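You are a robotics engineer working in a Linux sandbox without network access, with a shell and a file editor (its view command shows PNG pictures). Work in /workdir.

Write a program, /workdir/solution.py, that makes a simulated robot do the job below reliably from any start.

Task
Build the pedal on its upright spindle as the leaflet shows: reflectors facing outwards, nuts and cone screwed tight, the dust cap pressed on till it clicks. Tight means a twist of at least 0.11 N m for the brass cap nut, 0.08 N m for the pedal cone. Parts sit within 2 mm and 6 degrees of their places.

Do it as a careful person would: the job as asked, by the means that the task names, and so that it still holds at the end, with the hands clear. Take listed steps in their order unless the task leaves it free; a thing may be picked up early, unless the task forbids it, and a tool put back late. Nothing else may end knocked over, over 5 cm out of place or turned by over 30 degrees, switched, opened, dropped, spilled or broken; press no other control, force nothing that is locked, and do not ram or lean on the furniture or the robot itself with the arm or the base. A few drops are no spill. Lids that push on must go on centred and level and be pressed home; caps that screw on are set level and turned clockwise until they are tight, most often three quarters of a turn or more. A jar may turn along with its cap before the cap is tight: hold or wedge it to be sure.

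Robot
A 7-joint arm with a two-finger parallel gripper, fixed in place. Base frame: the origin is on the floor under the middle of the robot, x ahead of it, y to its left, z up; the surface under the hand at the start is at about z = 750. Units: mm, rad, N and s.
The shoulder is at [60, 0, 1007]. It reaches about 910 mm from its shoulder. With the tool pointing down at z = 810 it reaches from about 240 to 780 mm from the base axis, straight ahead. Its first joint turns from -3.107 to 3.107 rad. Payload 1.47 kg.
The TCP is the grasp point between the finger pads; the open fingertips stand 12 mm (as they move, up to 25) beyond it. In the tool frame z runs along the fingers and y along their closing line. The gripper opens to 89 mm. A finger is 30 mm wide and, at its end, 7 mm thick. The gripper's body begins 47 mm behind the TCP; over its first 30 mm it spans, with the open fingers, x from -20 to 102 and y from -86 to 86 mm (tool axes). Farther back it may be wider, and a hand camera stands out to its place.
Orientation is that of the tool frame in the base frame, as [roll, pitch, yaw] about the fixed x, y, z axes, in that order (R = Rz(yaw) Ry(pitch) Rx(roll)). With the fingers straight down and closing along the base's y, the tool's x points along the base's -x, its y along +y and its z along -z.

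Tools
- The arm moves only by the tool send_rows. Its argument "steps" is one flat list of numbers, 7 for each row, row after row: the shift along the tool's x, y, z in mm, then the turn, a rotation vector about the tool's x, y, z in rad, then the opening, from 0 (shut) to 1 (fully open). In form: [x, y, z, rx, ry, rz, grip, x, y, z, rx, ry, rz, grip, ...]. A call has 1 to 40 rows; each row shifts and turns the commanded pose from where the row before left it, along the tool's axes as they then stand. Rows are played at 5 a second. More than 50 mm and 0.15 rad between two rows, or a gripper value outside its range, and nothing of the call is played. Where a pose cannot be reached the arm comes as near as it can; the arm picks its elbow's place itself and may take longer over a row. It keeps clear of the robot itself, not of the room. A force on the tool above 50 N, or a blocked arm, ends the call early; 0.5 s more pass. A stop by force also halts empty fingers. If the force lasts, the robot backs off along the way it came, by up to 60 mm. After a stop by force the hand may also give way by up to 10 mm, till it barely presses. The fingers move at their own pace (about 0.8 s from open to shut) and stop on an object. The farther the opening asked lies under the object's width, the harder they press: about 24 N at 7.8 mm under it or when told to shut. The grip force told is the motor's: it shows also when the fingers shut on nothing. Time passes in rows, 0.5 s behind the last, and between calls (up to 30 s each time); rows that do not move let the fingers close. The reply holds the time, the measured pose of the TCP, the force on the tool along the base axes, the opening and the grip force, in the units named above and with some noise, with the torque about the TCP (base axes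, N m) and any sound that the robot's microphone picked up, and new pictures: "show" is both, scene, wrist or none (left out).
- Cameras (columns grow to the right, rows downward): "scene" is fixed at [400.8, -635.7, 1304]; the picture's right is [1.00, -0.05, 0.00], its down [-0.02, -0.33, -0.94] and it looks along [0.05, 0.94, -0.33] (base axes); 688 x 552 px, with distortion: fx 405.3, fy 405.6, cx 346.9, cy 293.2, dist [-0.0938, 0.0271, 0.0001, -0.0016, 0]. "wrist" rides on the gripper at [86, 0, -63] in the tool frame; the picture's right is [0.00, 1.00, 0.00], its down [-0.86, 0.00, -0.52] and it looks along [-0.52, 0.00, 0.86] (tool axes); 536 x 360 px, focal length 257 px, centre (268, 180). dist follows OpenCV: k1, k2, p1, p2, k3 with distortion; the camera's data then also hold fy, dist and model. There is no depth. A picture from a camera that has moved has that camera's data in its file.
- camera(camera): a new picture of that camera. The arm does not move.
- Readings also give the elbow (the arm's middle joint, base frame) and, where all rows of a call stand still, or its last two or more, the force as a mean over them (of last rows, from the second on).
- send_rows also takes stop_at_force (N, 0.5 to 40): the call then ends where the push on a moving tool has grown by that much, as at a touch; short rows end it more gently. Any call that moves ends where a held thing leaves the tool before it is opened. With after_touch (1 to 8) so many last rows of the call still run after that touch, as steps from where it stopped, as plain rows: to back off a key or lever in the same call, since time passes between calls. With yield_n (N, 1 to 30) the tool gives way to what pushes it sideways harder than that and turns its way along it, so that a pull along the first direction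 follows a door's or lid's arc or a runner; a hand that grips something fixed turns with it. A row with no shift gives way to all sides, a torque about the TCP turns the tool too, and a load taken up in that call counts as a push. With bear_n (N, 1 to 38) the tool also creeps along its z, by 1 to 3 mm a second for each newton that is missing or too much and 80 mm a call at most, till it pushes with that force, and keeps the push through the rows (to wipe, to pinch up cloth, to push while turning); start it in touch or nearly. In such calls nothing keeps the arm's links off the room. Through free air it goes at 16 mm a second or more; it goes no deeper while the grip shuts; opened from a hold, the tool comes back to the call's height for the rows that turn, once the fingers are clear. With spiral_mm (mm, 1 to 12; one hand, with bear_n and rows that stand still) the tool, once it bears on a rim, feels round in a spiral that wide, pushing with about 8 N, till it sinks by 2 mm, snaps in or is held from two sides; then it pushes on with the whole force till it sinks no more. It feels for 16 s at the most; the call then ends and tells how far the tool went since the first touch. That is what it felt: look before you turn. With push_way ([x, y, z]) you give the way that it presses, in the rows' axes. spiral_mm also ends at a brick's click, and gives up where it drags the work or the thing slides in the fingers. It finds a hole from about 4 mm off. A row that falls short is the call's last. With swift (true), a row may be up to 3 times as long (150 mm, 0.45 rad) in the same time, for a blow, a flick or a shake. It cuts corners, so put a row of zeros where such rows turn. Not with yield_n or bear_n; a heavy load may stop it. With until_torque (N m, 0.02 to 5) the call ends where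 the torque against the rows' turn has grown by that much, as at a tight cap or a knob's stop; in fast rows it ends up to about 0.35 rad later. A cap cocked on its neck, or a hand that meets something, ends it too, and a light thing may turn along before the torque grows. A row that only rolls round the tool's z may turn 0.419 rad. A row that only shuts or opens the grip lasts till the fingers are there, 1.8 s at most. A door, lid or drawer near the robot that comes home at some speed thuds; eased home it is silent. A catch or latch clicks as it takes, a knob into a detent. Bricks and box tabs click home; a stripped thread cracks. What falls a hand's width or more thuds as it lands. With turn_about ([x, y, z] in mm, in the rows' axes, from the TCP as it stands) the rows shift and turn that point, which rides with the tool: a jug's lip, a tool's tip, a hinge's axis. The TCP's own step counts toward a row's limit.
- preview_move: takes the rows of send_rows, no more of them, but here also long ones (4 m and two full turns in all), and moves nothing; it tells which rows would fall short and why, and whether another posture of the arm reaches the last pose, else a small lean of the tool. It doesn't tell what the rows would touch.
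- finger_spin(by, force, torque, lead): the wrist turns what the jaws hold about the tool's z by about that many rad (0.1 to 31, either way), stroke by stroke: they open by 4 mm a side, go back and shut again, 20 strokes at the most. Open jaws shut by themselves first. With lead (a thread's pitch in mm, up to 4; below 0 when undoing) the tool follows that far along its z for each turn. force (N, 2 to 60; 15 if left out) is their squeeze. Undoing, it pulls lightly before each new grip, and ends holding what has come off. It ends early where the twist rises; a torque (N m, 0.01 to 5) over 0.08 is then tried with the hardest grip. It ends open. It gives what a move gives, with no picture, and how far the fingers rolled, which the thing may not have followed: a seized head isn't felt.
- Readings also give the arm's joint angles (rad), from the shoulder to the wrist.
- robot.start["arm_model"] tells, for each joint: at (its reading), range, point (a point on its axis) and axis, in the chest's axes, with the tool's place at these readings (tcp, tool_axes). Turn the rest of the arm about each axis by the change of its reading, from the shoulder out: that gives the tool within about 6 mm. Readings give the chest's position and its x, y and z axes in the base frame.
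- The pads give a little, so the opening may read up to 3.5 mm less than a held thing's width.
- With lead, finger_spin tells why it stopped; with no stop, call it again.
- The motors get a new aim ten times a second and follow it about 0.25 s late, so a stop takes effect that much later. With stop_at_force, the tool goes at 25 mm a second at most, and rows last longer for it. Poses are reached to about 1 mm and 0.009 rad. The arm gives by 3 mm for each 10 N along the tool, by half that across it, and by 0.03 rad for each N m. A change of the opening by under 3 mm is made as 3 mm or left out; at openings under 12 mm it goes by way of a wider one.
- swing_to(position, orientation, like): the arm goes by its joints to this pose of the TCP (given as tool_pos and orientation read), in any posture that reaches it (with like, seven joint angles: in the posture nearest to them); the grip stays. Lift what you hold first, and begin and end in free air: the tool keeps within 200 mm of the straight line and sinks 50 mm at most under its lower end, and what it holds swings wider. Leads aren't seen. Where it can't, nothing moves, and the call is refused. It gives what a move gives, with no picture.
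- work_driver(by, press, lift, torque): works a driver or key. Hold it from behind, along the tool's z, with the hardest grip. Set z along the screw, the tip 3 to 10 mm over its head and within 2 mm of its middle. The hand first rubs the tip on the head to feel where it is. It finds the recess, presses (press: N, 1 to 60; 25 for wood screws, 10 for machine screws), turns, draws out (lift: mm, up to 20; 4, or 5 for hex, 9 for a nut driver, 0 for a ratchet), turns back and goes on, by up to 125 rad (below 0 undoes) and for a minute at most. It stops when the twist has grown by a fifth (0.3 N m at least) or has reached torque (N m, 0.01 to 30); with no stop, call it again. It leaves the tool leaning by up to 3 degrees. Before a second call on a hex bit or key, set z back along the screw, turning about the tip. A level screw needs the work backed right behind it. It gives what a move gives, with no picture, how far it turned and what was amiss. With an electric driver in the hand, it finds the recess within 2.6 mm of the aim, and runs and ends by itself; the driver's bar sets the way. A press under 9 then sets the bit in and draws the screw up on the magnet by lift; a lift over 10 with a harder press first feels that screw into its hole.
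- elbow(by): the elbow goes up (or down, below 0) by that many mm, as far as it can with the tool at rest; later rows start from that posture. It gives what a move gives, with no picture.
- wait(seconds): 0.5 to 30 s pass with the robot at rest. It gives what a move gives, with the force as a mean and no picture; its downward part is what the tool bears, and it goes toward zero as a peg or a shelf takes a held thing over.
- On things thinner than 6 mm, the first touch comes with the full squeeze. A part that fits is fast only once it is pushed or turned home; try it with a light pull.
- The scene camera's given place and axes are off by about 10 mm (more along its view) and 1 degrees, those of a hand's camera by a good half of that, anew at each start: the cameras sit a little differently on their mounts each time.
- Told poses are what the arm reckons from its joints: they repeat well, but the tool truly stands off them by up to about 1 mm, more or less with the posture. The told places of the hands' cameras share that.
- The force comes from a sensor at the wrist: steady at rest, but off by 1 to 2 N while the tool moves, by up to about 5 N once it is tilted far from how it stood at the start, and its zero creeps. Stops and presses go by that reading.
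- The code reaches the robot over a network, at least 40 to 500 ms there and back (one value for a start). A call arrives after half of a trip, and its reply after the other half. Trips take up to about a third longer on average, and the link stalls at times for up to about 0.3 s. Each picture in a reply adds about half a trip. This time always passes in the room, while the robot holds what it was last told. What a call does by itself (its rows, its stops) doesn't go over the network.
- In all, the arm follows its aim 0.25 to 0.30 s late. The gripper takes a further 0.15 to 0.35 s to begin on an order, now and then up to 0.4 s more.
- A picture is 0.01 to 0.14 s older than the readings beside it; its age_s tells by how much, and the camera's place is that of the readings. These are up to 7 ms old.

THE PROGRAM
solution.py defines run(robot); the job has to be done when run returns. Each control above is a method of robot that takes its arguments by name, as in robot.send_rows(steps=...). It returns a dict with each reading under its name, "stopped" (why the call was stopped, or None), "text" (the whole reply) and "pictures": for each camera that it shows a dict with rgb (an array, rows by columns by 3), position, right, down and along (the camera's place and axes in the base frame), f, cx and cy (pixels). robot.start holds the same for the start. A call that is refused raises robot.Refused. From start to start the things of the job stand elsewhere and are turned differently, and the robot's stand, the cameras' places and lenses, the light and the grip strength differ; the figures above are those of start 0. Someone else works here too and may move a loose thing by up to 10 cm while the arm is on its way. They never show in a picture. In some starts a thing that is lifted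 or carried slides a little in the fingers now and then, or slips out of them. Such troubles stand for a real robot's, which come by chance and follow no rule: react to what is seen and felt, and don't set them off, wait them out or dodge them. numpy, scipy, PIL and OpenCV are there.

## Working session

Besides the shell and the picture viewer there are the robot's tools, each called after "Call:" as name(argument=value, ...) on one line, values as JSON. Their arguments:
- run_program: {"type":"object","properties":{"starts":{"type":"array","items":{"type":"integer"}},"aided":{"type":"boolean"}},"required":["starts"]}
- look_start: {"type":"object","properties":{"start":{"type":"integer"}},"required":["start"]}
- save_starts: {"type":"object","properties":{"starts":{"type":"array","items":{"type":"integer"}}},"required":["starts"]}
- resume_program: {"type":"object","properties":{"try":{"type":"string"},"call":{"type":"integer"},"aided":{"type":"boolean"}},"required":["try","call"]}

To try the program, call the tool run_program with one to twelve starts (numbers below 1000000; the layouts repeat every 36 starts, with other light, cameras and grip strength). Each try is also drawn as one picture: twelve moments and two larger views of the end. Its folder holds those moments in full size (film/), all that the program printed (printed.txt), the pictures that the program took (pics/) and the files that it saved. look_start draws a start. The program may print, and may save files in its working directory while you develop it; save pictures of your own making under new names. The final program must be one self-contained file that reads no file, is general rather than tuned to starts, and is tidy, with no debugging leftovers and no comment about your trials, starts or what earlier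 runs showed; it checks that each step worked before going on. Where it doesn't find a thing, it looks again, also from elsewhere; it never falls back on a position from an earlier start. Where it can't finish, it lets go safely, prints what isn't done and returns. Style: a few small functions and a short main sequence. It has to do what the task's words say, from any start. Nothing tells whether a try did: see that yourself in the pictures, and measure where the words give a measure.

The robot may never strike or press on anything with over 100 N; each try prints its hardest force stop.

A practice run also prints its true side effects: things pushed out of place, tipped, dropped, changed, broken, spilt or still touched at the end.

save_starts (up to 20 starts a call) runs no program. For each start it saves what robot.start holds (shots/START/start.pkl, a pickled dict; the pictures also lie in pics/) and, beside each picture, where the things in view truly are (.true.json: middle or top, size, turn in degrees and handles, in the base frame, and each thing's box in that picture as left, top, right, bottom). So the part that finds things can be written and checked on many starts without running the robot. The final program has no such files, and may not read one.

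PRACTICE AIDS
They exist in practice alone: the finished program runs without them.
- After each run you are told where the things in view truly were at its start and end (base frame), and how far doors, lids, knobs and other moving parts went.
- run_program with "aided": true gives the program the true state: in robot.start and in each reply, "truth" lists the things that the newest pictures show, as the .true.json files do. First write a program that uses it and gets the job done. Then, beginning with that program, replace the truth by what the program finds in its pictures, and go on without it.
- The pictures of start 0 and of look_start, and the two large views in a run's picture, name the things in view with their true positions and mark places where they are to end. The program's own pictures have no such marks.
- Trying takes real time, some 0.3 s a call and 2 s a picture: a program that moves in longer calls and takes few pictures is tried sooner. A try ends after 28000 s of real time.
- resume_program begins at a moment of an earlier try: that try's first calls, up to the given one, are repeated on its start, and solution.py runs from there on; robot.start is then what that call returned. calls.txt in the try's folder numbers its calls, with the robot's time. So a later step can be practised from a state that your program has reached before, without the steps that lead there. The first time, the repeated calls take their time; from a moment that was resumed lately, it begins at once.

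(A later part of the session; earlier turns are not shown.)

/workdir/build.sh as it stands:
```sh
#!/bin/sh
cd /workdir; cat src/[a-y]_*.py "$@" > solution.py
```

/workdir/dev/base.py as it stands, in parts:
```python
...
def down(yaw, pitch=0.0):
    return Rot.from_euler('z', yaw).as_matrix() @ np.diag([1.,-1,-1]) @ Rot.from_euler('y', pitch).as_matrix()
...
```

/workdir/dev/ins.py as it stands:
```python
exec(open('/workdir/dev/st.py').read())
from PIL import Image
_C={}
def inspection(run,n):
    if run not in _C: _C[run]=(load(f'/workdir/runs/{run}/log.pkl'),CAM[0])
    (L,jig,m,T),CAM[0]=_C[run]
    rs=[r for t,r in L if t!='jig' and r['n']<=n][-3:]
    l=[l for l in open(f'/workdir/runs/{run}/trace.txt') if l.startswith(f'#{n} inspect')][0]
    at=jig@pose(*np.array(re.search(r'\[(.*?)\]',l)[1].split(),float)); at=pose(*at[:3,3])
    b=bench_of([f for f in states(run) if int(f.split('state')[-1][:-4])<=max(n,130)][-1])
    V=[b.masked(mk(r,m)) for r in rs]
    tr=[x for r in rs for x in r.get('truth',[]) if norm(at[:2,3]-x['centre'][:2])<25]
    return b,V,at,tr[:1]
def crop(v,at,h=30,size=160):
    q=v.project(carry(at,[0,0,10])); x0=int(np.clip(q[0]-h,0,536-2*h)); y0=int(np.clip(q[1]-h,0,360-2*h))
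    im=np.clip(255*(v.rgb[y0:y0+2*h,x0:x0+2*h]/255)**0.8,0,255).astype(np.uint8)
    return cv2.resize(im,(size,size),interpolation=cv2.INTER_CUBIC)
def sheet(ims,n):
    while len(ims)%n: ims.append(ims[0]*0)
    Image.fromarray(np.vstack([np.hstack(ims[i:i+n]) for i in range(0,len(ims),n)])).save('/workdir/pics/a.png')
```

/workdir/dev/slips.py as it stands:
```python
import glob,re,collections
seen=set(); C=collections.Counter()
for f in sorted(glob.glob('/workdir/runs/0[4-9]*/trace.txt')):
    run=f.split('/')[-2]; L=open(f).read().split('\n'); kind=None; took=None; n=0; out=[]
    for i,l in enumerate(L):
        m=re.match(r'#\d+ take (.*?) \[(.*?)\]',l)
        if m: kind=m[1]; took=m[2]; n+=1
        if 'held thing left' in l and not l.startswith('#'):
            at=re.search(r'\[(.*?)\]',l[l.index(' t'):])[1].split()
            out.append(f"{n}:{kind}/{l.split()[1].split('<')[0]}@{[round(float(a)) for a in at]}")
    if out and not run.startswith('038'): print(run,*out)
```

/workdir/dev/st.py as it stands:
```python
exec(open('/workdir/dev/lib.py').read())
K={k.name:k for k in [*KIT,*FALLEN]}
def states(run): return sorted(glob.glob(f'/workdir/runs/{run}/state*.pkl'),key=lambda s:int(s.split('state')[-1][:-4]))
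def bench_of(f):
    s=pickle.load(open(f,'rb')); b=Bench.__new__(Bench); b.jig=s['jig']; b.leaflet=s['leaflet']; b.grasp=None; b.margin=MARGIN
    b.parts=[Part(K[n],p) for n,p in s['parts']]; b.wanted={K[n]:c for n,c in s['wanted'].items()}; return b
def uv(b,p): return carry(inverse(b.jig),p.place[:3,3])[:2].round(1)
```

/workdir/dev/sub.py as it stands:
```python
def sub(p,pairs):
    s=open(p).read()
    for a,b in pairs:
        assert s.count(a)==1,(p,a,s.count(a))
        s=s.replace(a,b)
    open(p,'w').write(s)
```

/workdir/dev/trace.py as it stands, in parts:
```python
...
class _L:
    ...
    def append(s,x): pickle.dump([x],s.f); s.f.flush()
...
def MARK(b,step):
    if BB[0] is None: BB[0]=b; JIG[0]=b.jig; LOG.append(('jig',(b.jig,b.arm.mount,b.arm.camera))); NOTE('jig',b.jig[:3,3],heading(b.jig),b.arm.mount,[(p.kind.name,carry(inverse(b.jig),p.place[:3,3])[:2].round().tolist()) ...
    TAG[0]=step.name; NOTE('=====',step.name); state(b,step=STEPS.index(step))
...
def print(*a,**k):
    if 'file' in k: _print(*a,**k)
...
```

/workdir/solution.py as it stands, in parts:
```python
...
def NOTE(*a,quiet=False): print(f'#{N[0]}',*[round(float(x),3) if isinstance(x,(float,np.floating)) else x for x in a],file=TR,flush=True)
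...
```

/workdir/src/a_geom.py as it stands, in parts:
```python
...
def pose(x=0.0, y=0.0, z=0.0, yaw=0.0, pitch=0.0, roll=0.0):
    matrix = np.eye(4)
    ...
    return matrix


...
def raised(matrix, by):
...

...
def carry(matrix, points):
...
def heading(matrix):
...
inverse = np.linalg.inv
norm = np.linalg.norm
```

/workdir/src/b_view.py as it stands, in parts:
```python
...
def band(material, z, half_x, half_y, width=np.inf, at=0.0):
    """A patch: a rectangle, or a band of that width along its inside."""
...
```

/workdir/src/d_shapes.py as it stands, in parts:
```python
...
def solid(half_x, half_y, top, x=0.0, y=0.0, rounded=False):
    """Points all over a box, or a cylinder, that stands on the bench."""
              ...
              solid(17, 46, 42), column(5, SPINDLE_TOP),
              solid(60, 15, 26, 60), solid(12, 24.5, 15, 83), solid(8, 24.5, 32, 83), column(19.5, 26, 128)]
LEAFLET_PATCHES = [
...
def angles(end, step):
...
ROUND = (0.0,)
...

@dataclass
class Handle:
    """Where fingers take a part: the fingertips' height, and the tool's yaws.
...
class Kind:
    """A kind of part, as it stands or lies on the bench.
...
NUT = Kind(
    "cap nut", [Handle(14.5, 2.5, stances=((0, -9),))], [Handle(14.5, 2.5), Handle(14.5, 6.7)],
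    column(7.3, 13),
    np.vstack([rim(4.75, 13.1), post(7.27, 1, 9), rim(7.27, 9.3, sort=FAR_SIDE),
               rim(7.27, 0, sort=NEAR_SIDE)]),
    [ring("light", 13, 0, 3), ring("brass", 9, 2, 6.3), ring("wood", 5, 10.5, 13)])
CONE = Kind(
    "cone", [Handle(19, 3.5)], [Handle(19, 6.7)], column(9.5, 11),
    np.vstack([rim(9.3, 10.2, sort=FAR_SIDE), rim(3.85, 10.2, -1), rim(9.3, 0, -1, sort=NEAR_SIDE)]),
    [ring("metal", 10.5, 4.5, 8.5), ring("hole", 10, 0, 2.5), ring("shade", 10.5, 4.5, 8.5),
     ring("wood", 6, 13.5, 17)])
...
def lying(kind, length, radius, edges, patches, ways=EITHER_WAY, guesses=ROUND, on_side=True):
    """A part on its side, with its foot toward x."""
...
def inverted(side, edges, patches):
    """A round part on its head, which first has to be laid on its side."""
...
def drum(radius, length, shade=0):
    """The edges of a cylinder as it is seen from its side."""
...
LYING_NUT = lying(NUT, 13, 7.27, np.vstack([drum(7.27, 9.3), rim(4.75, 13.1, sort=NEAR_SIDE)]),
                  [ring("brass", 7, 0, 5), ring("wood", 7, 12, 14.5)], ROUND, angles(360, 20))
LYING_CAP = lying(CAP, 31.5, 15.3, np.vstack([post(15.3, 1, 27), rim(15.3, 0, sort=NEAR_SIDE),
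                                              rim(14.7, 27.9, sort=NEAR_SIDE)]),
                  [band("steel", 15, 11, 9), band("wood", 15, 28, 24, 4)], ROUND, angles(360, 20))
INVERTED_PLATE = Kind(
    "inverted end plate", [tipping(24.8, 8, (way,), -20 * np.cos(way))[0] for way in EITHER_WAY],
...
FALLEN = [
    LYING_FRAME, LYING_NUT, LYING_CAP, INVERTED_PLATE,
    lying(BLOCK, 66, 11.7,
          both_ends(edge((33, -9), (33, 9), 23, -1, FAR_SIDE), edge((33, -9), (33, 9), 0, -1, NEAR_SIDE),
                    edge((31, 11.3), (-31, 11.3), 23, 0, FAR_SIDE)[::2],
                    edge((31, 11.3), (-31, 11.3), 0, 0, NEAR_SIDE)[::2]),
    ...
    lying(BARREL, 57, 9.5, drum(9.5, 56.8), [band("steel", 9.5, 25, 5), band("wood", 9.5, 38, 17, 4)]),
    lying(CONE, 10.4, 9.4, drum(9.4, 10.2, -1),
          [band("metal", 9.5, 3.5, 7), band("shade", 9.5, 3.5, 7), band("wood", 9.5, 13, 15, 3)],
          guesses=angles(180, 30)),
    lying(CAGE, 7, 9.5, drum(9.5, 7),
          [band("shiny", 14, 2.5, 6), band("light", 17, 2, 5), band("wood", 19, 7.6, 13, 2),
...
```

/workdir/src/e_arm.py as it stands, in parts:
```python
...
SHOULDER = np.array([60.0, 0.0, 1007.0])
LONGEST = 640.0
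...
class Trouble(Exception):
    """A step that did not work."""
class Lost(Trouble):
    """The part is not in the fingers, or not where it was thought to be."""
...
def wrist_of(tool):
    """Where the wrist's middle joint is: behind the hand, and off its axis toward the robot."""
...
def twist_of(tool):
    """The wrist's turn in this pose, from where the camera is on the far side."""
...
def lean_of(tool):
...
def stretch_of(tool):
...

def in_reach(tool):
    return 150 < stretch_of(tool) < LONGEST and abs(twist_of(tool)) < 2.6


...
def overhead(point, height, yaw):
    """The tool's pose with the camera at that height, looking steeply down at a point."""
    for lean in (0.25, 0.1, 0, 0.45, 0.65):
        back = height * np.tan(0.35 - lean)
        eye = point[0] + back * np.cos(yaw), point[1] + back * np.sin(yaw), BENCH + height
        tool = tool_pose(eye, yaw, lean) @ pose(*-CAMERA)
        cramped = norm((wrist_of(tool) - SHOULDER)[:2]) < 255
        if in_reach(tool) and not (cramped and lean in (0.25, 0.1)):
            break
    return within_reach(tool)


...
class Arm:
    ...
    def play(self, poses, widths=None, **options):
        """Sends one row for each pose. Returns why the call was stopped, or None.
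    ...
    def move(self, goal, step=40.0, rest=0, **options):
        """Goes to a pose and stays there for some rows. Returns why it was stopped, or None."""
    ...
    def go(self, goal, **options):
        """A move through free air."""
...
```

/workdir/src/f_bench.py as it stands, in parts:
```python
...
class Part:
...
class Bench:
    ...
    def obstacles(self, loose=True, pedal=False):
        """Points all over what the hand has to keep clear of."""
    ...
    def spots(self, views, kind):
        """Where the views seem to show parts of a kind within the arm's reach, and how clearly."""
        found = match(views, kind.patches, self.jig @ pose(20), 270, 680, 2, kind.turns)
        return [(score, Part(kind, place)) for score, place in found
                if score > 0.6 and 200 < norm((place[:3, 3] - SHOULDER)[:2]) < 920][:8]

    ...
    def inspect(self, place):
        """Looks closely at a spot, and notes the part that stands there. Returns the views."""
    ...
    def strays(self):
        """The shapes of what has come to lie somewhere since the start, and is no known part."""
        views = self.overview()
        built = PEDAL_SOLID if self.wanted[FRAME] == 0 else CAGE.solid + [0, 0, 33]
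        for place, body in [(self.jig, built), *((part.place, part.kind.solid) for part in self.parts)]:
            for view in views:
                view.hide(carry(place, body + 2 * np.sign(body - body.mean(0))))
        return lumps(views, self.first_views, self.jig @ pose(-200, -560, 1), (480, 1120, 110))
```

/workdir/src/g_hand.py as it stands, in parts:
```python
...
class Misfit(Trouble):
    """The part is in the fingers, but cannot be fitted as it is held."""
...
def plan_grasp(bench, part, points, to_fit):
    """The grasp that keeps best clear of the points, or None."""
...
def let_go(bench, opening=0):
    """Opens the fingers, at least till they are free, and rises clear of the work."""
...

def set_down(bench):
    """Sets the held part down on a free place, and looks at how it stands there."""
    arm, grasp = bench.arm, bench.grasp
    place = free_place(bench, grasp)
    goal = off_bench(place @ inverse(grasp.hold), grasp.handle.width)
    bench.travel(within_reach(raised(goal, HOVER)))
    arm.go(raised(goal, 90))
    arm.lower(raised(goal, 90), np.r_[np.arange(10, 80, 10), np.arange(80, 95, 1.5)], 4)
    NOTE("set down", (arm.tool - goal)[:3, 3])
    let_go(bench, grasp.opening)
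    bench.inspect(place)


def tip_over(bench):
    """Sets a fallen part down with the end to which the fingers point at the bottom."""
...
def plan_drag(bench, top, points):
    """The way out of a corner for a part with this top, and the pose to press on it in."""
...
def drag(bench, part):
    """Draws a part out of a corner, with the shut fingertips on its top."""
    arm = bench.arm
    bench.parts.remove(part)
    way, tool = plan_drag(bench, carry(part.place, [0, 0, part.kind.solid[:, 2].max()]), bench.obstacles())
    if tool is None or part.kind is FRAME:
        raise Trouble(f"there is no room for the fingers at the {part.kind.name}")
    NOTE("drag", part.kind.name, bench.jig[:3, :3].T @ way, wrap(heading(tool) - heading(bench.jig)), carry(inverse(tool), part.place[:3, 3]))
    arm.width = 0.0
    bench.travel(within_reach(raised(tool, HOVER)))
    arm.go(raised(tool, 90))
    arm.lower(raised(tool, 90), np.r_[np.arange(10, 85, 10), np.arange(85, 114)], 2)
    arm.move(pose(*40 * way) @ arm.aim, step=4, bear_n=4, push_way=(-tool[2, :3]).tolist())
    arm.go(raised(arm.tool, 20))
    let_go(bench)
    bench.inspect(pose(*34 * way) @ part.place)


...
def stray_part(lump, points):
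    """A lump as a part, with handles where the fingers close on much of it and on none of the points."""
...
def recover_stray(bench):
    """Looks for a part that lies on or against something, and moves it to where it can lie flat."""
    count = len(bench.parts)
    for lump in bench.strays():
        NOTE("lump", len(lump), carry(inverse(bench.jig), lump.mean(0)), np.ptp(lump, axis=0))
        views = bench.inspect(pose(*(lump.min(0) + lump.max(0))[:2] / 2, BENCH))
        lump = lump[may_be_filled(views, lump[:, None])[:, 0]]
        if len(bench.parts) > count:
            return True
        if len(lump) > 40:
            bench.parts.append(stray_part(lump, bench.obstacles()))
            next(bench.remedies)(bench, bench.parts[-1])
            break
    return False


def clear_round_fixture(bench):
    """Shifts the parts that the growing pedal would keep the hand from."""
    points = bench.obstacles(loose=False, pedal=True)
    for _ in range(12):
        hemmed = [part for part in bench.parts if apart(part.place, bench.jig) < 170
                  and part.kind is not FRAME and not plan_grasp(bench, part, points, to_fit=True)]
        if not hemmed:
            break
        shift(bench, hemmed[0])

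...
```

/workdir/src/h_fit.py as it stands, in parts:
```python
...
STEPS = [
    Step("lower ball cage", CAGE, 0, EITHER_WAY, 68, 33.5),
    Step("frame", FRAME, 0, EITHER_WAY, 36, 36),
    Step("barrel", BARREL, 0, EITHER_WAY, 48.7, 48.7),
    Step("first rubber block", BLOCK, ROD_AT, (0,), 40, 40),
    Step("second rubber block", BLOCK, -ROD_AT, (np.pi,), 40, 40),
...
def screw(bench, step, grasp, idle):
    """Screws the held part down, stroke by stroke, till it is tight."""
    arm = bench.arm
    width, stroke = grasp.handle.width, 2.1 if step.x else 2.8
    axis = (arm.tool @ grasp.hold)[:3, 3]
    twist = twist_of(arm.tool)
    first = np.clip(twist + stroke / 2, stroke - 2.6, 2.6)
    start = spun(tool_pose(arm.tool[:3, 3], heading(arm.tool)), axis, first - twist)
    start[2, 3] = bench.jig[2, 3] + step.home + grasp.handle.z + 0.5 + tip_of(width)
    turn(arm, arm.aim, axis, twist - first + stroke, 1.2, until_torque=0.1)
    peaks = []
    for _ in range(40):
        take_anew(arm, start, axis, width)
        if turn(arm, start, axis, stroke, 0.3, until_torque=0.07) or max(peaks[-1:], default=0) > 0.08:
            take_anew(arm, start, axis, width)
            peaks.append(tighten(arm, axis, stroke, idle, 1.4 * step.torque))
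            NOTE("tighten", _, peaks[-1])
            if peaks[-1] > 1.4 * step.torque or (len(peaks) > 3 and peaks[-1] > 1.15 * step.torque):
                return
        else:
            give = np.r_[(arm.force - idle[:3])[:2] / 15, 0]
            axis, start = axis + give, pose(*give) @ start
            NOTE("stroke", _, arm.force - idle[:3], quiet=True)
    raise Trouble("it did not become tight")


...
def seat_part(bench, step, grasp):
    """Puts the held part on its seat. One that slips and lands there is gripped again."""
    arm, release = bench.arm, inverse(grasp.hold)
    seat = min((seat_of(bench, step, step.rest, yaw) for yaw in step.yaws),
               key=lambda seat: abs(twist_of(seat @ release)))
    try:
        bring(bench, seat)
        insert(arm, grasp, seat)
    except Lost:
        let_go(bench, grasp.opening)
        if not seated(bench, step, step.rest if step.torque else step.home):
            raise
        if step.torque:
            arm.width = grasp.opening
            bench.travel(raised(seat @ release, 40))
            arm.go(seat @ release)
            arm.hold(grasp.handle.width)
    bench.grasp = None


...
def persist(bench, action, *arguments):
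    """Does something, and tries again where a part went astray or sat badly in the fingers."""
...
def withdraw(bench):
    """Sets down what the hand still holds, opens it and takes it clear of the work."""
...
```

```bash
cd /workdir && cp -r src src_051 && cat dev/sub.py && cat > /tmp/e1.py <<'E'
exec(open('/workdir/dev/sub.py').read())
sub('/workdir/src/e_arm.py',[
('''def in_reach(tool):
    return 150 < stretch_of(tool) < LONGEST and abs(twist_of(tool)) < 2.6
''','''def radius_of(tool):
    return norm((wrist_of(tool) - SHOULDER)[:2])


def in_reach(tool):
    cramped = abs(lean_of(tool)) > 0.7 and radius_of(tool) < 300
    return 150 < stretch_of(tool) < LONGEST and abs(twist_of(tool)) < 2.6 and not cramped
'''),
('''        cramped = norm((wrist_of(tool) - SHOULDER)[:2]) < 255
        if in_reach(tool) and not (cramped and lean in (0.25, 0.1)):
''','''        if in_reach(tool) and (radius_of(tool) > 255 or lean not in (0.25, 0.1)):
''')])
sub('/workdir/src/d_shapes.py',[
('''INVERTED_PLATE = Kind(''','''LYING_CONE = lying(CONE, 10.4, 9.4, drum(9.4, 10.2, -1),
                   [band("metal", 9.5, 3.5, 7), band("shade", 9.5, 3.5, 7), band("wood", 9.5, 13, 15, 3)],
                   ROUND, angles(180, 30))
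INVERTED_CONE = inverted(LYING_CONE, CONE.edges, CONE.patches)
INVERTED_PLATE = Kind('''),
('''    lying(CONE, 10.4, 9.4, drum(9.4, 10.2, -1),
          [band("metal", 9.5, 3.5, 7), band("shade", 9.5, 3.5, 7), band("wood", 9.5, 13, 15, 3)],
          guesses=angles(180, 30)),
''',''),
('LYING_FRAME, LYING_NUT, LYING_CAP, INVERTED_PLATE,','LYING_FRAME, LYING_NUT, LYING_CAP, LYING_CONE, INVERTED_PLATE,')])
sub('/workdir/src/f_bench.py',[
('self.jig @ pose(20), 270, 680, 2, kind.turns)','self.jig @ pose(55), 240, 570, 2, kind.turns)'),
('self.jig @ pose(-200, -560, 1), (480, 1120, 110))','self.jig @ pose(-185, -560, 1), (470, 1120, 110))')])
sub('/workdir/src/g_hand.py',[
('''def set_down(bench):
''','''def recall_foot(cone, kind, place):
    """The cone looks alike from both ends, so its foot is taken to be where it was set down."""
    if kind is INVERTED_CONE and cone.kind is CONE:
        cone.kind = kind
    elif kind is cone.kind is LYING_CONE and (inverse(place) @ cone.place)[0, 0] < 0:
        cone.place = cone.place @ pose(yaw=np.pi)


def set_down(bench):
'''),
('''    let_go(bench, grasp.opening)
    bench.inspect(place)
''','''    let_go(bench, grasp.opening)
    bench.inspect(place)
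    for part in bench.parts:
        recall_foot(part, grasp.kind, place)
''')])
sub('/workdir/src/h_fit.py',[
('''    """Screws the held part down, stroke by stroke, till it is tight."""''','''    """Screws the held part down, stroke by stroke. Returns whether it became tight."""'''),
('''    for _ in range(40):
        take_anew''','''    for _ in range(int(13 * (step.rest - step.home) / stroke)):
        take_anew'''),
('''1.15 * step.torque):
                return
''','''1.15 * step.torque):
                return True
'''),
('''    raise Trouble("it did not become tight")
''','''    return False


def take_off(bench, grasp):
    """Lifts off a part that the thread has not drawn in, as it does not a cone that is upside down."""
    arm = bench.arm
    if arm.move(raised(arm.aim, 25), step=3, stop_at_force=5):
        raise Trouble(f"the {grasp.kind.name} did not become tight")
    if grasp.kind is CONE:
        grasp.kind = INVERTED_CONE
    bench.grasp = grasp
'''),
('''    if step.torque:
        screw(bench, step, grasp, idle)
''','''    if step.torque and not screw(bench, step, grasp, idle):
        take_off(bench, grasp)
        raise Misfit("the part did not take the thread")
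''')])
E
python3 /tmp/e1.py; cat dev/t_up.py; cat dev/two.sh; cat dev/x.sh
```

```text
def sub(p,pairs):
    s=open(p).read()
    for a,b in pairs:
        assert s.count(a)==1,(p,a,s.count(a))
        s=s.replace(a,b)
    open(p,'w').write(s)
exec(open('/workdir/dev/fallen.py').read())
i=0
for f in sorted(glob.glob('/workdir/runs/036_start*/log.pkl'))[int(sys.argv[1])::2][:int(sys.argv[2])]:
    L,jig,m,T=load(f); rs=[r for t,r in L if t.startswith('find') and 'close_views' in t]
    st=pickle.load(open(sorted(glob.glob(f[:-7]+'state*.pkl'),key=lambda s:int(s.split('state')[1][:-4]))[0],'rb'))
    K={k.name:k for k in KIT}
    for name,place in st['parts']:
        g=min(range(0,len(rs)-2,3),key=lambda j:norm(np.mean([r['tool_pos'][:2] for r in rs[j:j+3]],0)-place[:2,3]))
        V=[mk(r,m) for r in rs[g:g+3]]; b=Bench.__new__(Bench); b.jig=jig; b.leaflet=st['leaflet']; b.wanted=dict(KIT)
        for v in V: b.masked(v)
        res=[]; at=pose(*place[:3,3])
        for kind in [K[name],*FALLEN]:
            for score,rough in match(V,kind.patches,at,8,8,1,kind.turns)[:1]:
                if score>0.6:
                    found,share=refine(V,kind,rough,kind.guesses); res.append((score*share,score,share,kind,found))
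        u=[r for r in res if r[3] is K[name]]; o=sorted([r for r in res if r[3] is not K[name]],key=lambda r:-r[0])
        print(list(KIT).index(K[name]),name[-5:],f"{u[0][0]:.2f}" if u else None, o and f"{o[0][3].name[:2]}-{o[0][3].name[-4:]} {o[0][0]:.2f}")
#!/bin/sh
# two.sh script args : run halves in parallel, merge output and pictures
cd /workdir; s=$1; shift; export OMP_NUM_THREADS=1 OPENBLAS_NUM_THREADS=1; rm -f /tmp/ims?.pkl
python3 $s 0 "$@" > /tmp/o0.txt 2>&1 & python3 $s 1 "$@" > /tmp/o1.txt 2>&1; wait; cat /tmp/o0.txt /tmp/o1.txt | sort -n -s -k1,1
python3 - <<'F'
import pickle,glob,numpy as np
from PIL import Image
ims=[im for i,im in sorted((x for f in glob.glob('/tmp/ims?.pkl') for x in pickle.load(open(f,'rb'))),key=lambda x:x[0])]
if ims:
    n=1440//ims[0].shape[1]
    while len(ims)%n: ims.append(ims[0]*0)
    Image.fromarray(np.vstack([np.hstack(ims[i:i+n]) for i in range(0,len(ims),n)])).save('/workdir/pics/a.png')
F
#!/bin/sh
# x.sh RUN STATE NCALL file  : restore state STATE, numbering from NCALL, run file
cd /workdir; python3 -c "
import base64;print('\nBLOB=%r;NCALL=$3'%base64.b64encode(open('runs/$1/state$2.pkl','rb').read()))" > /tmp/blob.py
cat >> /tmp/blob.py <<'F'
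def run(robot):
    robot=Tracer(robot); b,s=restore(robot,BLOB,NCALL)
    if NCALL!=int(STATE): b.arm.aim=b.arm.tool.copy()
    try: exp(b,b.arm)
    finally: dump()
F
echo "STATE='$2'; FIRST='/workdir/runs/$1/log.pkl'" >> /tmp/blob.py
./build.sh dev/trace.py /tmp/blob.py $4; python3 -c "import ast;ast.parse(open('solution.py').read())"
```

```bash
cd /workdir && cat > dev/exp.py <<'E'

def exp(b,arm):
    b.parts=[p for p in b.parts if p.kind is not CONE]+[Part(CONE,pose(*carry(b.jig,[-19.44,169.95,0])))]
    arm.width=32.8
    for step in STEPS[9:]:
        MARK(b,step); persist(b,put_on,step)
    withdraw(b)
E
dev/x.sh 051_start214 893 954 dev/exp.py; sed -n '950,958p' runs/051_start214/calls.txt | cut -c1-120
```

```text
950 2287.0 s send_rows
951 2290.7 s send_rows
952 2291.8 s send_rows
953 2295.5 s send_rows
954 2296.6 s send_rows
955 2303.8 s send_rows
956 2304.9 s send_rows
957 2309.1 s send_rows
958 2310.1 s send_rows
```

Call:
resume_program(try="051_start214", call=954, aided=true)

```text
start 214: the program ran to its end; ended at 2728 s after 182 calls; force stops 0; side effects: none; picture: runs/052_start214/film.png
truly, at the start (base frame, mm): pedal ball cage middle [598.0, 242.0, 753.0], turned 96.0 degrees; pedal frame middle [543.0, 209.0, 791.0], turned 115.0 degrees; pedal barrel middle [403.0, 151.0, 778.0], turned 175.0 degrees; rubber pedal block middle [422.0, 262.0, 783.0], turned 55.0 degrees; rubber pedal block middle [285.0, 539.0, 783.0], turned 15.0 degrees; pedal end plate middle [623.0, 109.0, 756.0], turned -70.0 degrees; pedal ball cage middle [709.0, 53.0, 753.0], turned 58.0 degrees; brass cap nut middle [540.0, 131.0, 756.0], turned 115.0 degrees; brass cap nut middle [346.0, 323.0, 756.0], turned 111.0 degrees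; pedal cone middle [482.0, 60.0, 755.0], turned -35.0 degrees; pedal dust cap middle [467.0, 127.0, 766.0], turned 178.0 degrees
truly, at the end (base frame, mm): pedal frame middle [474.0, 290.0, 827.0], turned 134.0 degrees; pedal barrel middle [474.0, 290.0, 827.0], turned 99.0 degrees; rubber pedal block middle [452.0, 312.0, 823.0], turned 133.0 degrees; rubber pedal block middle [496.0, 268.0, 823.0], turned -46.0 degrees; pedal end plate middle [474.0, 290.0, 862.0], turned -46.0 degrees; brass cap nut middle [452.0, 312.0, 866.0], turned 58.0 degrees; brass cap nut middle [496.0, 268.0, 866.0], turned 7.0 degrees; pedal dust cap middle [474.0, 290.0, 876.0], turned 116.0 degrees; pedal leaflet middle [644.0, 482.0, 883.0], turned -44.0 degrees
[1007] Taking the part anew: the part did not take the thread.
```

```bash
cd /workdir && grep -E "^#" runs/052_start214/trace.txt | grep -v -E "sighted|stroke|state saved" | cut -c1-200; grep -E "take_off|lean" runs/052_start214/trace.txt | grep -v "^#" | cut -c1-220 | awk 'NR%3==1'
```

```text
#954 ===== cone
#956 take cone [-19.44 169.95   0.  ] lean 0.0 14 True
#967 poke 0 [0.25 0.4  5.09]
#968 poke 1 [-0.15  0.6   4.79]
#969 poke 2 [ 0.41 -0.54 -2.71]
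#1007 >>> Taking the part anew: the part did not take the thread.
#1010 set down [ 0.55 -0.58  3.29]
#1020 inspect [-20. 170.   0.] ('cone', array([-19.89, 169.55,   0.  ]), np.float64(0.0))
#1022 take inverted cone [-19.89 169.55   0.  ] lean -0.6 14.0 False
#1032 set down [-0.65 -0.29 -1.1 ]
#1044 inspect [-20. 170.   0.] ('lying cone', array([-23.79, 169.2 ,   0.  ]), np.float64(-0.02315871949103712))
#1046 take lying cone [-23.79 169.2    0.  ] lean -0.6 14.0 False
#1055 set down [-0.55  0.37 -1.2 ]
#1065 inspect [-20. 170.   0.] ('cone', array([-20.1, 170.1,   0. ]), np.float64(0.0))
#1067 take cone [-20.1 170.1   0. ] lean 0.0 14 True
#1077 poke 0 [ 0.19  0.04 -0.02]
#1099 tighten 8 0.14
#1105 seated cone 0.543 0.752 0.409
#1105 ===== dust cap
#1107 take dust cap [-119.78 -110.      0.  ] lean 0.0 14.0 True
#1117 poke 0 [ 0.23  0.19 -0.01]
#1122 press [ 0.41  0.73 -0.66] [-0.6 -0.5  1.7] 0
#1123 press [ 0.41  0.53 -0.76] [-0.8 -0.3  4.7] 0
#1124 press [ 0.51  0.63 -0.76] [-0.5 -0.9  5.4] 0
#1125 press [ 0.81  0.63 -0.86] [-1.5 -0.6  8.6] 0
#1126 press [ 0.91  0.93 -0.86] [-1.9 -1.5 10. ] 0
#1127 press [ 1.11  0.73 -0.96] [-2.5 -1.1 11.3] 0
#1128 press [ 0.81  0.63 -1.76] [-4.9 -2.5 13.9] 1
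#1133 seated dust cap 0.858 1.0 0.858
#1136 peak MB 197
1007 take_off<put_on<persist 9 {'stop_at_force': 5} t2439.7 r2319 [ -0.6  -0.2 177.2] y-1.39 F [-0.7  0.4  0.3] Tz 0.0 w 18.4 18.9 
1023 take<fetch<put_on 3 {'stop_at_force': 5} t2483.2 r2347 [-15.  170.7  33. ] y0.26 F [-0.7  0.1  0.7] Tz 0.04 w 33.5 0.0 lean -0.60 [ 0.87  0.8   0.15  1.42 -0.13  1.53  0.01] 
1026 take<fetch<put_on 3  t2487.2 r2351 [-16.4 171.  120.2] y0.26 F [-0.7  0.1  0.3] Tz 0.04 w 18.0 21.7 lean -0.60 [ 0.86  0.68  0.17  1.36 -0.12  1.71 -0.  ] 
1029 straighten<travel<set_down 0  t2494.2 r2358 [-36.6 187.  280.5] y-0.78 F [-0.9  0.1  1.1] Tz 0.1 w 18.0 21.7 lean 0.97 [ 0.27 -0.36  0.98  2.33 -0.85  0.87  1.78] 
1032 lower<set_down<tip_over 19 {'stop_at_force': 4} t2502.8 r2367 [-38.1 187.8  26.4] y-0.78 F [-0.8  0.1  1.8] Tz 0.08 w 18.0 21.8 lean 0.97 [ 0.43  0.66  0.96  2.33 -1.76  1.39  2.61] stopped in row 19: the force on t
1035 let_go<set_down<tip_over 2  t2507.0 r2369 [-38.2 187.7 177.9] y-0.78 F [-0.9  0.2  1.3] Tz 0.08 w 32.5 0.1 lean 0.97 [ 0.02 -0.01  1.33  2.38 -1.25  1.    2.21] 
1046 take<fetch<put_on 2  t2536.6 r2386 [-17.3 162.1 120.3] y-0.81 F [-0.4 -0.1  0.7] Tz -0.01 w 32.5 0.0 lean -0.60 [ 0.9   0.5  -0.19  1.68  0.48  1.47  0.56] 
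1049 grip<hold<take 3  t2543.5 r2389 [-17.3 162.3  29.9] y-0.81 F [-0.4  0.3  0.8] Tz 0.0 w 18.8 23.9 lean -0.60 [ 0.92  0.65 -0.2   1.72  0.54  1.3   0.47] 
1052 travel<set_down<tip_over 11  t2548.9 r2394 [-33.8 183.5 280.4] y-0.78 F [-0.7  0.1  0.9] Tz 0.06 w 18.8 23.9 lean 0.98 [ 1.18 -0.18  0.16  2.3  -1.1   1.08  1.94] 
1055 lower<set_down<tip_over 19 {'stop_at_force': 4} t2557.7 r2400 [-34.6 185.1  26.3] y-0.78 F [-0.9  0.4  1.9] Tz 0.08 w 18.8 23.3 lean 0.97 [ 1.24  0.41  0.08  2.33 -1.54  0.96  2.64] stopped in row 19: the force on t
1058 let_go<set_down<tip_over 2  t2562.0 r2403 [-35.  184.4 177.2] y-0.78 F [-0.6  0.2  1.3] Tz 0.05 w 33.2 0.1 lean 0.97 [ 1.21  0.    0.13  2.38 -1.27  1.    2.22] 
```

```bash
cd /workdir && for s in 201 205 228 231 213; do echo "== $s"; grep -E "^#" runs/051_start$s/trace.txt | grep -v -E "sighted|stroke|state saved|poke|tighten" | cut -c1-170 | tail -16; done
```

```text
== 201
#393 seated first rubber block 0.496 0.871 0.432
#393 ===== second rubber block
#396 take rubber block [155.83 228.38   0.  ] lean 0.0 14.0 True
#413 seated second rubber block 0.496 0.87 0.431
#413 ===== end plate
#416 take end plate [  73.52 -295.97    0.  ] lean 0.0 14.0 True
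#432 seated end plate 0.493 0.87 0.429
#432 ===== first cap nut
#434 take cap nut [-65.96 -88.52   0.  ] lean 0.0 14.0 True
#495 seated first cap nut 0.708 1.0 0.708
#495 ===== second cap nut
#497 take cap nut [-114.84 -279.05    0.  ] lean 0.0 14.0 True
#508 >>> Looking again: PRACTICE DROP cap nut.
#532 inspect [135. -35.   0.] ('lying cap nut', array([137.8 , -32.62,   0.  ]), np.float64(-2.4803416610570057))
#532 >>> Stopped: there is no room for the fingers at the lying cap nut. Not done: second cap nut, upper ball cage, cone, dust cap.
#535 peak MB 291
== 205
#379 inspect [90. 60.  0.] ('end plate', array([91.75, 60.41,  0.  ]), np.float64(0.23973787361357538))
#383 take end plate [91.75 60.41  0.  ] lean 0.0 8.0 True
#400 seated end plate 0.497 0.879 0.437
#400 ===== first cap nut
#402 take cap nut [-136.54 -177.13    0.  ] lean 0.0 14.0 True
#414 >>> Looking again: PRACTICE DROP cap nut.
#442 inspect [121. -29.   0.] ('lying cap nut', array([121.34, -28.33,   0.  ]), np.float64(-0.8617064867456475))
#444 take cap nut [   8.79 -236.27    0.  ] lean 0.0 14.0 True
#552 seated first cap nut 0.708 1.0 0.708
#552 ===== second cap nut
#552 drag lying cap nut [-0.5  -0.86  0.  ] 1.305 [10.   0.  38.8]
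#568 inspect [104.21 -57.7    0.  ] None
#599 lump 541 [24.79 -2.32 18.73] [49.69 52.87 57.5 ]
#606 inspect [21.27 -1.24  0.  ] None
#606 >>> Stopped: there is no room for the fingers at the stray part. Not done: second cap nut, upper ball cage, cone, dust cap.
#609 peak MB 291
== 228
#624 take cap nut [ -2.76 196.22   0.  ] lean 0.0 14.0 True
#685 seated first cap nut 0.569 1.0 0.569
#685 ===== second cap nut
#688 take cap nut [ -59.8  -258.68    0.  ] lean 0.0 14.0 True
#699 >>> Looking again: PRACTICE DROP cap nut.
#725 inspect [ 45. -43.   0.] ('lying cap nut', array([ 45.38, -42.05,   0.  ]), np.float64(3.0942436575607593))
#725 drag lying cap nut [ 0.71 -0.7   0.  ] -0.782 [16.3  -0.   38.15]
#739 inspect [ 69.51 -66.01   0.  ] None
#766 lump 447 [ 31.85 -31.16   9.83] [32.47 42.59 27.5 ]
#772 inspect [ 33.73 -28.75   0.  ] ('lying cap nut', array([ 43.48, -41.99,   0.  ]), np.float64(3.1296527035480164))
#772 drag lying cap nut [ 0.71 -0.7   0.  ] -0.782 [16.3  -0.   38.15]
#786 inspect [ 67.61 -65.95   0.  ] None
#814 lump 226 [ 24.06 -23.38  11.15] [12.55 32.5  35.  ]
#820 inspect [ 23.75 -18.74   0.  ] None
#820 >>> Stopped: there is no room for the fingers at the stray part. Not done: second cap nut, upper ball cage, cone, dust cap.
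#823 peak MB 298
== 231
#471 inspect [-80. 170.   0.] ('cap nut', array([-76.78, 166.87,   0.  ]), np.float64(0.0))
#473 take cap nut [-76.78 166.87   0.  ] lean 0.0 14.0 True
#485 >>> Looking again: PRACTICE DROP cap nut.
#511 inspect [127.  31.   0.] ('inverted cap nut', array([127.92,  32.37,   0.  ]), np.float64(0.0))
#515 take cap nut [ 185.77 -152.07    0.  ] lean 0.6 8.0 True
#526 set down [ 0.49 -0.02  0.1 ]
#537 inspect [-80. 170.   0.] ('cap nut', array([-79.48, 170.03,   0.  ]), np.float64(0.0))
#539 take cap nut [-79.48 170.03   0.  ] lean 0.0 14.0 True
#602 seated first cap nut 0.715 1.0 0.715
#602 ===== second cap nut
#602 drag inverted cap nut [-0.71  0.71  0.  ] 1.048 [-15.84  -0.    36.68]
#618 inspect [103.87  56.4    0.  ] None
#644 lump 228 [ 23.98 -21.05  10.81] [24.74 21.22 27.5 ]
#651 inspect [ 22.5 -17.5   0. ] None
#651 >>> Stopped: there is no room for the fingers at the stray part. Not done: second cap nut, upper ball cage, cone, dust cap.
#654 peak MB 290
== 213
#787 ===== dust cap
#789 take dust cap [-100.21 -165.59    0.  ] lean 0.0 14.0 True
#804 press [ 0.3   0.1  -0.36] [-0.7 -0.2  0.4] 0
#805 press [ 0.3   0.1  -0.36] [-0.7 -0.2  2.2] 0
#806 press [ 0.7   0.3  -0.36] [-1.2 -0.6  5.5] 0
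#807 press [ 0.6   0.6  -0.46] [-1.  -1.1  6.9] 0
#808 press [ 0.6   0.3  -0.46] [-1.1 -1.2  9.5] 0
#809 press [ 1.    0.5  -0.36] [-2.2 -2.4 12. ] 0
#810 press [ 1.2   0.3  -0.46] [-3.  -2.1 14.1] 0
#811 press [ 1.4   0.3  -0.46] [-3.6 -2.4 15.6] 0
#812 press [ 1.6   0.6  -0.46] [-4.6 -3.2 18.8] 0
#813 press [ 1.9   0.9  -0.56] [-3.8 -3.4 19.5] 0
#814 press [ 1.2   0.2  -1.46] [-6.8 -5.3 21.6] 1
#819 seated dust cap 0.628 1.0 0.628
#819 >>> The pedal is built.
#822 peak MB 291
```

```bash
cd /workdir && sed -n '/^#552 drag/,/^#568/p' runs/051_start205/trace.txt | cut -c1-300 | head -9; sed -n '/^#725 drag/,/^#739/p' runs/051_start228/trace.txt | cut -c1-300 | head -8;  sed -n '/^#602 drag/,/^#618/p' runs/051_start231/trace.txt | cut -c1-300 | head -9
cat > dev/t_z.py <<'E'
exec(open('/workdir/dev/ins.py').read())
ims=[]
for run,ns in (('051_start205',(442,568)),('051_start228',(725,739)),('051_start231',(511,618))):
  for n in ns:
    b,V,at,tr=inspection(run,n)
    (L,jig,m,T),_=_C[run]
    rs=[r for t,r in L if t!='jig' and r['n']<=n][-3:]
    print(run,n,{(tuple(carry(inverse(jig),x['centre']).round()),x['tilt']) for r in rs for x in r.get('truth',[]) if 'nut' in x['name']})
    ims+=[crop(v,at,70,230) for v in V]
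sheet(ims,6)
E
python3 dev/t_z.py 2>&1 | tail -12 | sed 's/np.float64//g' | cut -c1-300
```

```text
#552 drag lying cap nut [-0.5  -0.86  0.  ] 1.305 [10.   0.  38.8]
553 travel<drag<shift 4  t1222.0 r1899 [110.6 -37.4 189.3] y1.31 F [ 0.3 -0.1  0.5] Tz 0.01 w 0.0 18.0 
554 travel<drag<shift 1  t1222.8 r1900 [118.9 -37.3 188.5] y1.31 F [-0.2 -0.6  0.1] Tz 0.0 w 0.0 18.0 
555 drag<shift<fetch 2  t1223.7 r1901 [118.7 -37.3 128.8] y1.31 F [-0.  -0.3  1. ] Tz 0.01 w 0.0 17.9 
556 lower<drag<shift 39 {'stop_at_force': 2} t1229.7 r1906 [119.4 -38.3  38.1] y1.31 F [-0.4 -0.4  2.3] Tz 0.0 w 0.0 17.7 stopped in row 19: the force on the tool changed by as much as was ask
557 drag<shift<fetch 11 {'bear_n': 4, 'push_way': [-0.0, -1.2246467991473532e-16, 1.0]} t1232.5 r1909 [ 99.1 -73.2  28.6] y1.31 F [-0.  -0.3  0.4] Tz 0.01 w 0.0 17.7 
558 drag<shift<fetch 1  t1233.3 r1909 [ 99.2 -73.6  41.3] y1.31 F [-0.  -0.3  0.1] Tz 0.0 w 0.0 17.6 
559 grip<let_go<drag 3  t1234.9 r1910 [ 99.5 -73.7  41.6] y1.31 F [-0.  -0.4  0.2] Tz 0.0 w 5.9 0.1 
560 let_go<drag<shift 3  t1236.0 r1911 [ 99.1 -73.  130.7] y1.31 F [ 0.1 -0.   0.1] Tz 0.03 w 5.9 0.1 
#725 drag lying cap nut [ 0.71 -0.7   0.  ] -0.782 [16.3  -0.   38.15]
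726 travel<drag<shift 19  t1974.0 r2520 [ 42.1 -39.2 191.7] y-0.78 F [ 2.  -1.3 -0.4] Tz -0.02 w 0.0 18.0 
727 drag<shift<fetch 2  t1975.3 r2521 [ 42.1 -39.  132. ] y-0.78 F [ 2.  -1.5  0.1] Tz -0.01 w 0.0 18.3 
728 lower<drag<shift 39 {'stop_at_force': 2} t1981.4 r2525 [ 42.9 -38.7  41.5] y-0.78 F [ 1.8 -1.5  0.2] Tz -0.02 w 0.0 17.4 stopped in row 18: the force on the tool changed by as much as was ask
729 drag<shift<fetch 11 {'bear_n': 4, 'push_way': [0.2955202066613396, -1.249000902703301e-16, 0.9553364891256061]} t1984.4 r2528 [ 71.5 -67.1  27.8] y-0.78 F [ 2.1 -1.6  0.2] Tz -0.02 w 0.0 18.2 
730 drag<shift<fetch 1  t1985.5 r2528 [ 71.4 -67.   37.4] y-0.78 F [ 1.9 -1.5 -0.4] Tz -0.03 w 0.0 17.8 
731 grip<let_go<drag 3  t1987.4 r2530 [ 71.6 -67.1  37.5] y-0.78 F [ 1.9 -1.5 -0.4] Tz -0.03 w 5.9 0.1 
732 let_go<drag<shift 3  t1988.8 r2531 [ 71.5 -67.3 126.9] y-0.78 F [ 1.7 -1.1 -0.5] Tz -0.03 w 5.9 0.0 
#602 drag inverted cap nut [-0.71  0.71  0.  ] 1.048 [-15.84  -0.    36.68]
603 travel<drag<shift 6  t1517.2 r2057 [109.5  36.  190.7] y1.05 F [ 0.6 -0.3  0.5] Tz 0.03 w 0.0 22.3 
604 travel<drag<shift 1  t1518.9 r2058 [130.4  36.3 190.4] y1.05 F [ 0.6 -0.4  0. ] Tz 0.04 w 0.0 22.9 
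605 drag<shift<fetch 2  t1520.1 r2059 [130.7  35.6 131.6] y1.05 F [ 0.9 -0.8  0.8] Tz 0.07 w 0.0 22.4 
606 lower<drag<shift 39 {'stop_at_force': 2} t1528.2 r2065 [129.5  36.1  27.2] y1.04 F [ 1.1 -0.3  1. ] Tz 0.07 w 0.0 22.3 stopped in row 29: the force on the tool changed by as much as was ask
607 drag<shift<fetch 11 {'bear_n': 4, 'push_way': [-0.29552020666133955, -1.1102230246251565e-16, 0.9553364891256059]} t1531.1 r2068 [102.   63.8  27.2] y1.04 F [ 1.3 -2.3  4. ] Tz 0.04 w 0.0 22.5 
608 drag<shift<fetch 1  t1532.8 r2069 [101.6  64.   44.2] y1.04 F [ 0.5 -0.6  0.4] Tz 0.05 w 0.0 22.6 
609 grip<let_go<drag 3  t1534.5 r2070 [101.5  64.   43.9] y1.04 F [ 0.7 -0.7  0.3] Tz 0.06 w 6.0 0.0 
610 let_go<drag<shift 3  t1535.9 r2071 [101.1  64.2 133.4] y1.04 F [ 0.8 -0.1  0.5] Tz 0.05 w 6.0 0.1 
051_start205 442 {(((121.0), (-29.0), (7.0)), 90), (((9.0), (-237.0), (6.0)), 0)}
051_start205 568 {(((0.0), (31.0), (116.0)), 0), (((120.0), (-31.0), (7.0)), 90)}
051_start228 725 {(((1.0), (31.0), (116.0)), 0), (((45.0), (-42.0), (7.0)), 90)}
051_start228 739 {(((43.0), (-42.0), (7.0)), 90), (((1.0), (31.0), (116.0)), 0)}
051_start231 511 {(((186.0), (-152.0), (6.0)), 0), (((128.0), (33.0), (6.0)), 180)}
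051_start231 618 {(((117.0), (112.0), (6.0)), 180), (((0.0), (31.0), (116.0)), 0)}
```

View /workdir/pics/a.png

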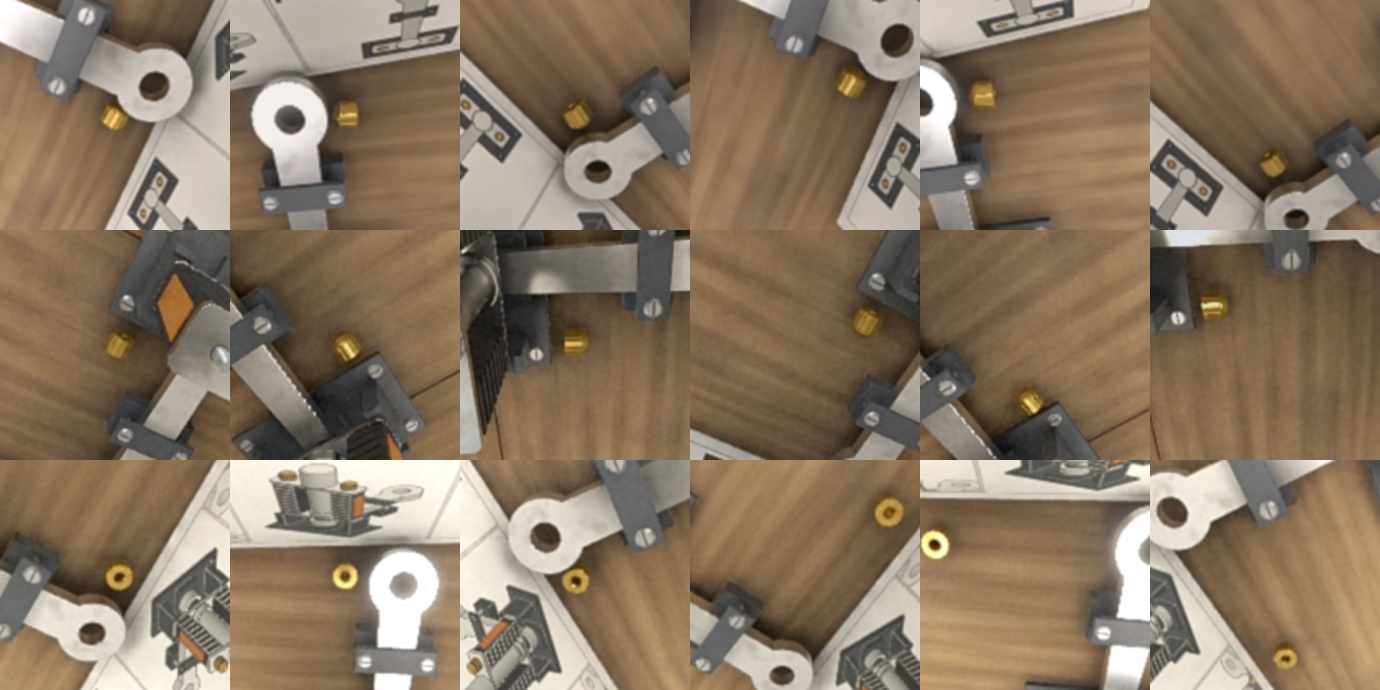

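```bash
cd /workdir && cat > /tmp/e2.py <<'E'
exec(open('/workdir/dev/sub.py').read())
sub('/workdir/src/d_shapes.py',[('solid(60, 15, 26, 60), solid(12','solid(60, 12.5, 26, 60), solid(12')])
sub('/workdir/src/g_hand.py',[
('''        raise Trouble(f"there is no room for the fingers at the {part.kind.name}")
''','''        raise NoRoom(f"there is no room for the fingers at the {part.kind.name}")
'''),
('''@dataclass
class Grasp:''','''class NoRoom(Lost):
    """The part stands where the fingers cannot get at it."""


@dataclass
class Grasp:'''),
('''    arm.move(pose(*40 * way) @ arm.aim, step=4, bear_n=4, push_way=(-tool[2, :3]).tolist())
    arm.go(raised(arm.tool, 20))
    let_go(bench)
    bench.inspect(pose(*34 * way) @ part.place)
''','''    arm.play([pose(*far * way) @ arm.aim for far in (0, 0, 0, *range(2, 41, 2))],
             bear_n=4, push_way=(-tool[2, :3]).tolist())
    arm.go(raised(arm.tool, 20))
    let_go(bench)
    count = len(bench.parts)
    bench.inspect(pose(*34 * way) @ part.place)
    if len(bench.parts) == count:
        raise Lost("the part did not follow the fingers")
'''),
('''        if len(lump) > 40:
            bench.parts.append(stray_part(lump, bench.obstacles()))
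            next(bench.remedies)(bench, bench.parts[-1])
            break
    return False
''','''        if len(lump) > 40:
            bench.parts.append(stray_part(lump, bench.obstacles()))
            with suppress(NoRoom):
                next(bench.remedies)(bench, bench.parts[-1])
                break
    return False
''')])
E
python3 /tmp/e2.py
cat > dev/t_z.py <<'E'
exec(open('/workdir/dev/st.py').read())
for run,kind,x,y,h in (('051_start201',LYING_NUT,137.8,-32.62,-2.48),('051_start205',LYING_NUT,121.34,-28.33,-0.86),('051_start228',LYING_NUT,45.38,-42.05,3.094),('051_start231',FALLEN[-2],127.9,32.4,0)):
    b=bench_of(states(run)[-1]); b.parts=[p for p in b.parts if p.kind.upright is not NUT]
    p=Part(kind,pose(*carry(b.jig,[x,y,0]),h)); b.parts.append(p)
    t=time.time(); g=plan_grasp(b,p,b.obstacles(),False)
    b.parts.remove(p)
    w,tool=plan_drag(b,carry(p.place,[0,0,p.kind.solid[:,2].max()]),b.obstacles())
    print(run,kind.name,carry(inverse(b.jig),b.leaflet[:3,3]),g and (lean_of(g.tool),g.opening-g.handle.width),b.jig[:3,:3].T@w,tool is not None and (lean_of(tool),heading(tool)-heading(b.jig),carry(inverse(tool),carry(p.place,[0,0,14.5]))),time.time()-t)
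E
python3 dev/t_z.py 2>&1 | tail -12 | sed 's/np.float64//g' | cut -c1-300; python3 dev/slips.py 2>&1 | tail -40 | cut -c1-220
```

```text
051_start201 lying cap nut [141. -52.   0.] None [-0.868 -0.496  0.   ] False 2.668712854385376
051_start205 lying cap nut [135.  89.   0.] None [-0.504 -0.864  0.   ] ((0.0), (1.3045369893441081), array([10.   , -0.   , 24.299])) 1.8772659301757812
051_start228 lying cap nut [156.  83.   0.] ((-0.39999999999999997), 8.0) [ 0.71  -0.705  0.   ] ((-0.3), (-0.781899668946816), array([12.012,  0.   , 24.297])) 4.384407997131348
051_start231 inverted cap nut [138.  89.   0.] None [-0.708  0.707  0.   ] ((0.30000000000000004), (1.047864466313221), array([-11.557,   0.   ,  22.826])) 1.707556962966919
040_start51 6:rubber block/travel@[-43, 47, 219] 9:end plate/take@[-138, -105, 177]
040_start53 4:rubber block/set_down@[34, 230, 159]
040_start55 8:cap nut/let_go@[-5, 41, 177]
040_start56 4:barrel/take@[-128, 348, 151]
040_start57 4:rubber block/take@[87, 66, 218]
043_start62 3:frame/grip@[-24, 204, 170] 8:rubber block/take@[-80, -210, 159]
043_start65 11:dust cap/travel@[20, -35, 189] 13:dust cap/travel@[-21, -47, 188]
043_start67 10:cap nut/take@[-56, -328, 118] 16:dust cap/take@[-58, -139, 128] 18:inverted dust cap/travel@[-72, -168, 264]
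043_start70 10:ball cage/take@[-1, -334, 177] 11:ball cage/travel@[-2, -106, 176]
043_start71 2:frame/take@[-56, 414, 229]
044_start202 10:cap nut/take@[38, -232, 178]
044_start204 2:frame/take@[159, 274, 171] 4:barrel/take@[-86, 116, 210] 9:end plate/travel@[-37, -373, 180]
044_start205 8:cap nut/travel@[0, -182, 178]
044_start208 9:end plate/take@[-29, -308, 116] 17:cap nut/travel@[-41, 101, 178]
044_start210 1:ball cage/take@[103, -60, 117] 5:rubber block/travel@[1, 32, 218] 12:cap nut/travel@[-60, -183, 177]
045_start208 4:inverted end plate/travel@[-102, -304, 279]
046_start212 2:ball cage/travel@[-26, 154, 177] 11:cap nut/take@[-163, 73, 118]
046_start216 1:ball cage/travel@[21, 37, 177] 4:barrel/take@[26, 135, 149] 11:cap nut/travel@[-23, 30, 178] 12:lying cap nut/take@[28, 94, 121] 12:lying cap nut/grip@[28, 94, 121]
048_start217 10:cap nut/take@[-28, 173, 118]
048_start226 2:cone/take@[-5, -82, 128] 6:rubber block/travel@[-48, 108, 219]
048_start228 4:frame/take@[86, 76, 170]
048_start230 3:frame/take@[26, 97, 170]
050_start201 2:frame/travel@[-7, 143, 224]
050_start214 3:frame/take@[-8, -105, 170] 9:rubber block/travel@[16, 96, 219] 15:inverted cap nut/travel@[18, 142, 180]
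051_start205 5:frame/take@[-40, 210, 169]
051_start214 4:stray part/lower@[-58, 341, 79] 19:inverted cap nut/take@[118, -59, 121]
051_start228 6:lying frame/take@[49, 147, 115] 7:lying frame/take@[41, 162, 116]
051_start230 3:frame/take@[26, 98, 184] 6:lying frame/take@[50, 161, 115]
051_start231 2:cap nut/travel@[-34, 253, 177] 2:cap nut/grip@[-34, 252, 177]
```

```bash
cd /workdir && cat > final.sh <<'E'
#!/bin/sh
cd /workdir; cat src/[a-y]_*.py | grep -v -E '^\s*(NOTE|MARK)\(' > solution.py
python3 - <<'F'
import ast,re
s=open('solution.py').read(); t=ast.parse(s)
for i,l in enumerate(s.split('\n'),1):
    if len(l)>110: print('long',i,len(l),l.strip()[:60])
names=[n.name for n in ast.walk(t) if isinstance(n,(ast.FunctionDef,ast.ClassDef))]+[x.id for n in t.body if isinstance(n,ast.Assign) for x in ast.walk(n.targets[0]) if isinstance(x,ast.Name)]+[a.asname or a.name for n in t.body if isinstance(n,(ast.Import,ast.ImportFrom)) for a in n.names]
print('unused',[n for n in names if len(re.findall(r'\b'+n+r'\b',s))<2 and n not in('run','__init__')])
exec(compile(t,'solution.py','exec'),{'__name__':'__main__'}); print(len(s.split('\n')),'lines')
F
E
chmod +x final.sh; ./final.sh; python3 -m pyflakes solution.py 2>&1 | head
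```

```text
long 1041 112 (item for kind in [*KIT, *FALLEN] if self.wanted[kind.uprigh
long 1323 111 if pad > 4 and not (abs(carry(inverse(tips), points) - [0, 0
unused []
1632 lines
python3.13: No module named pyflakes
```

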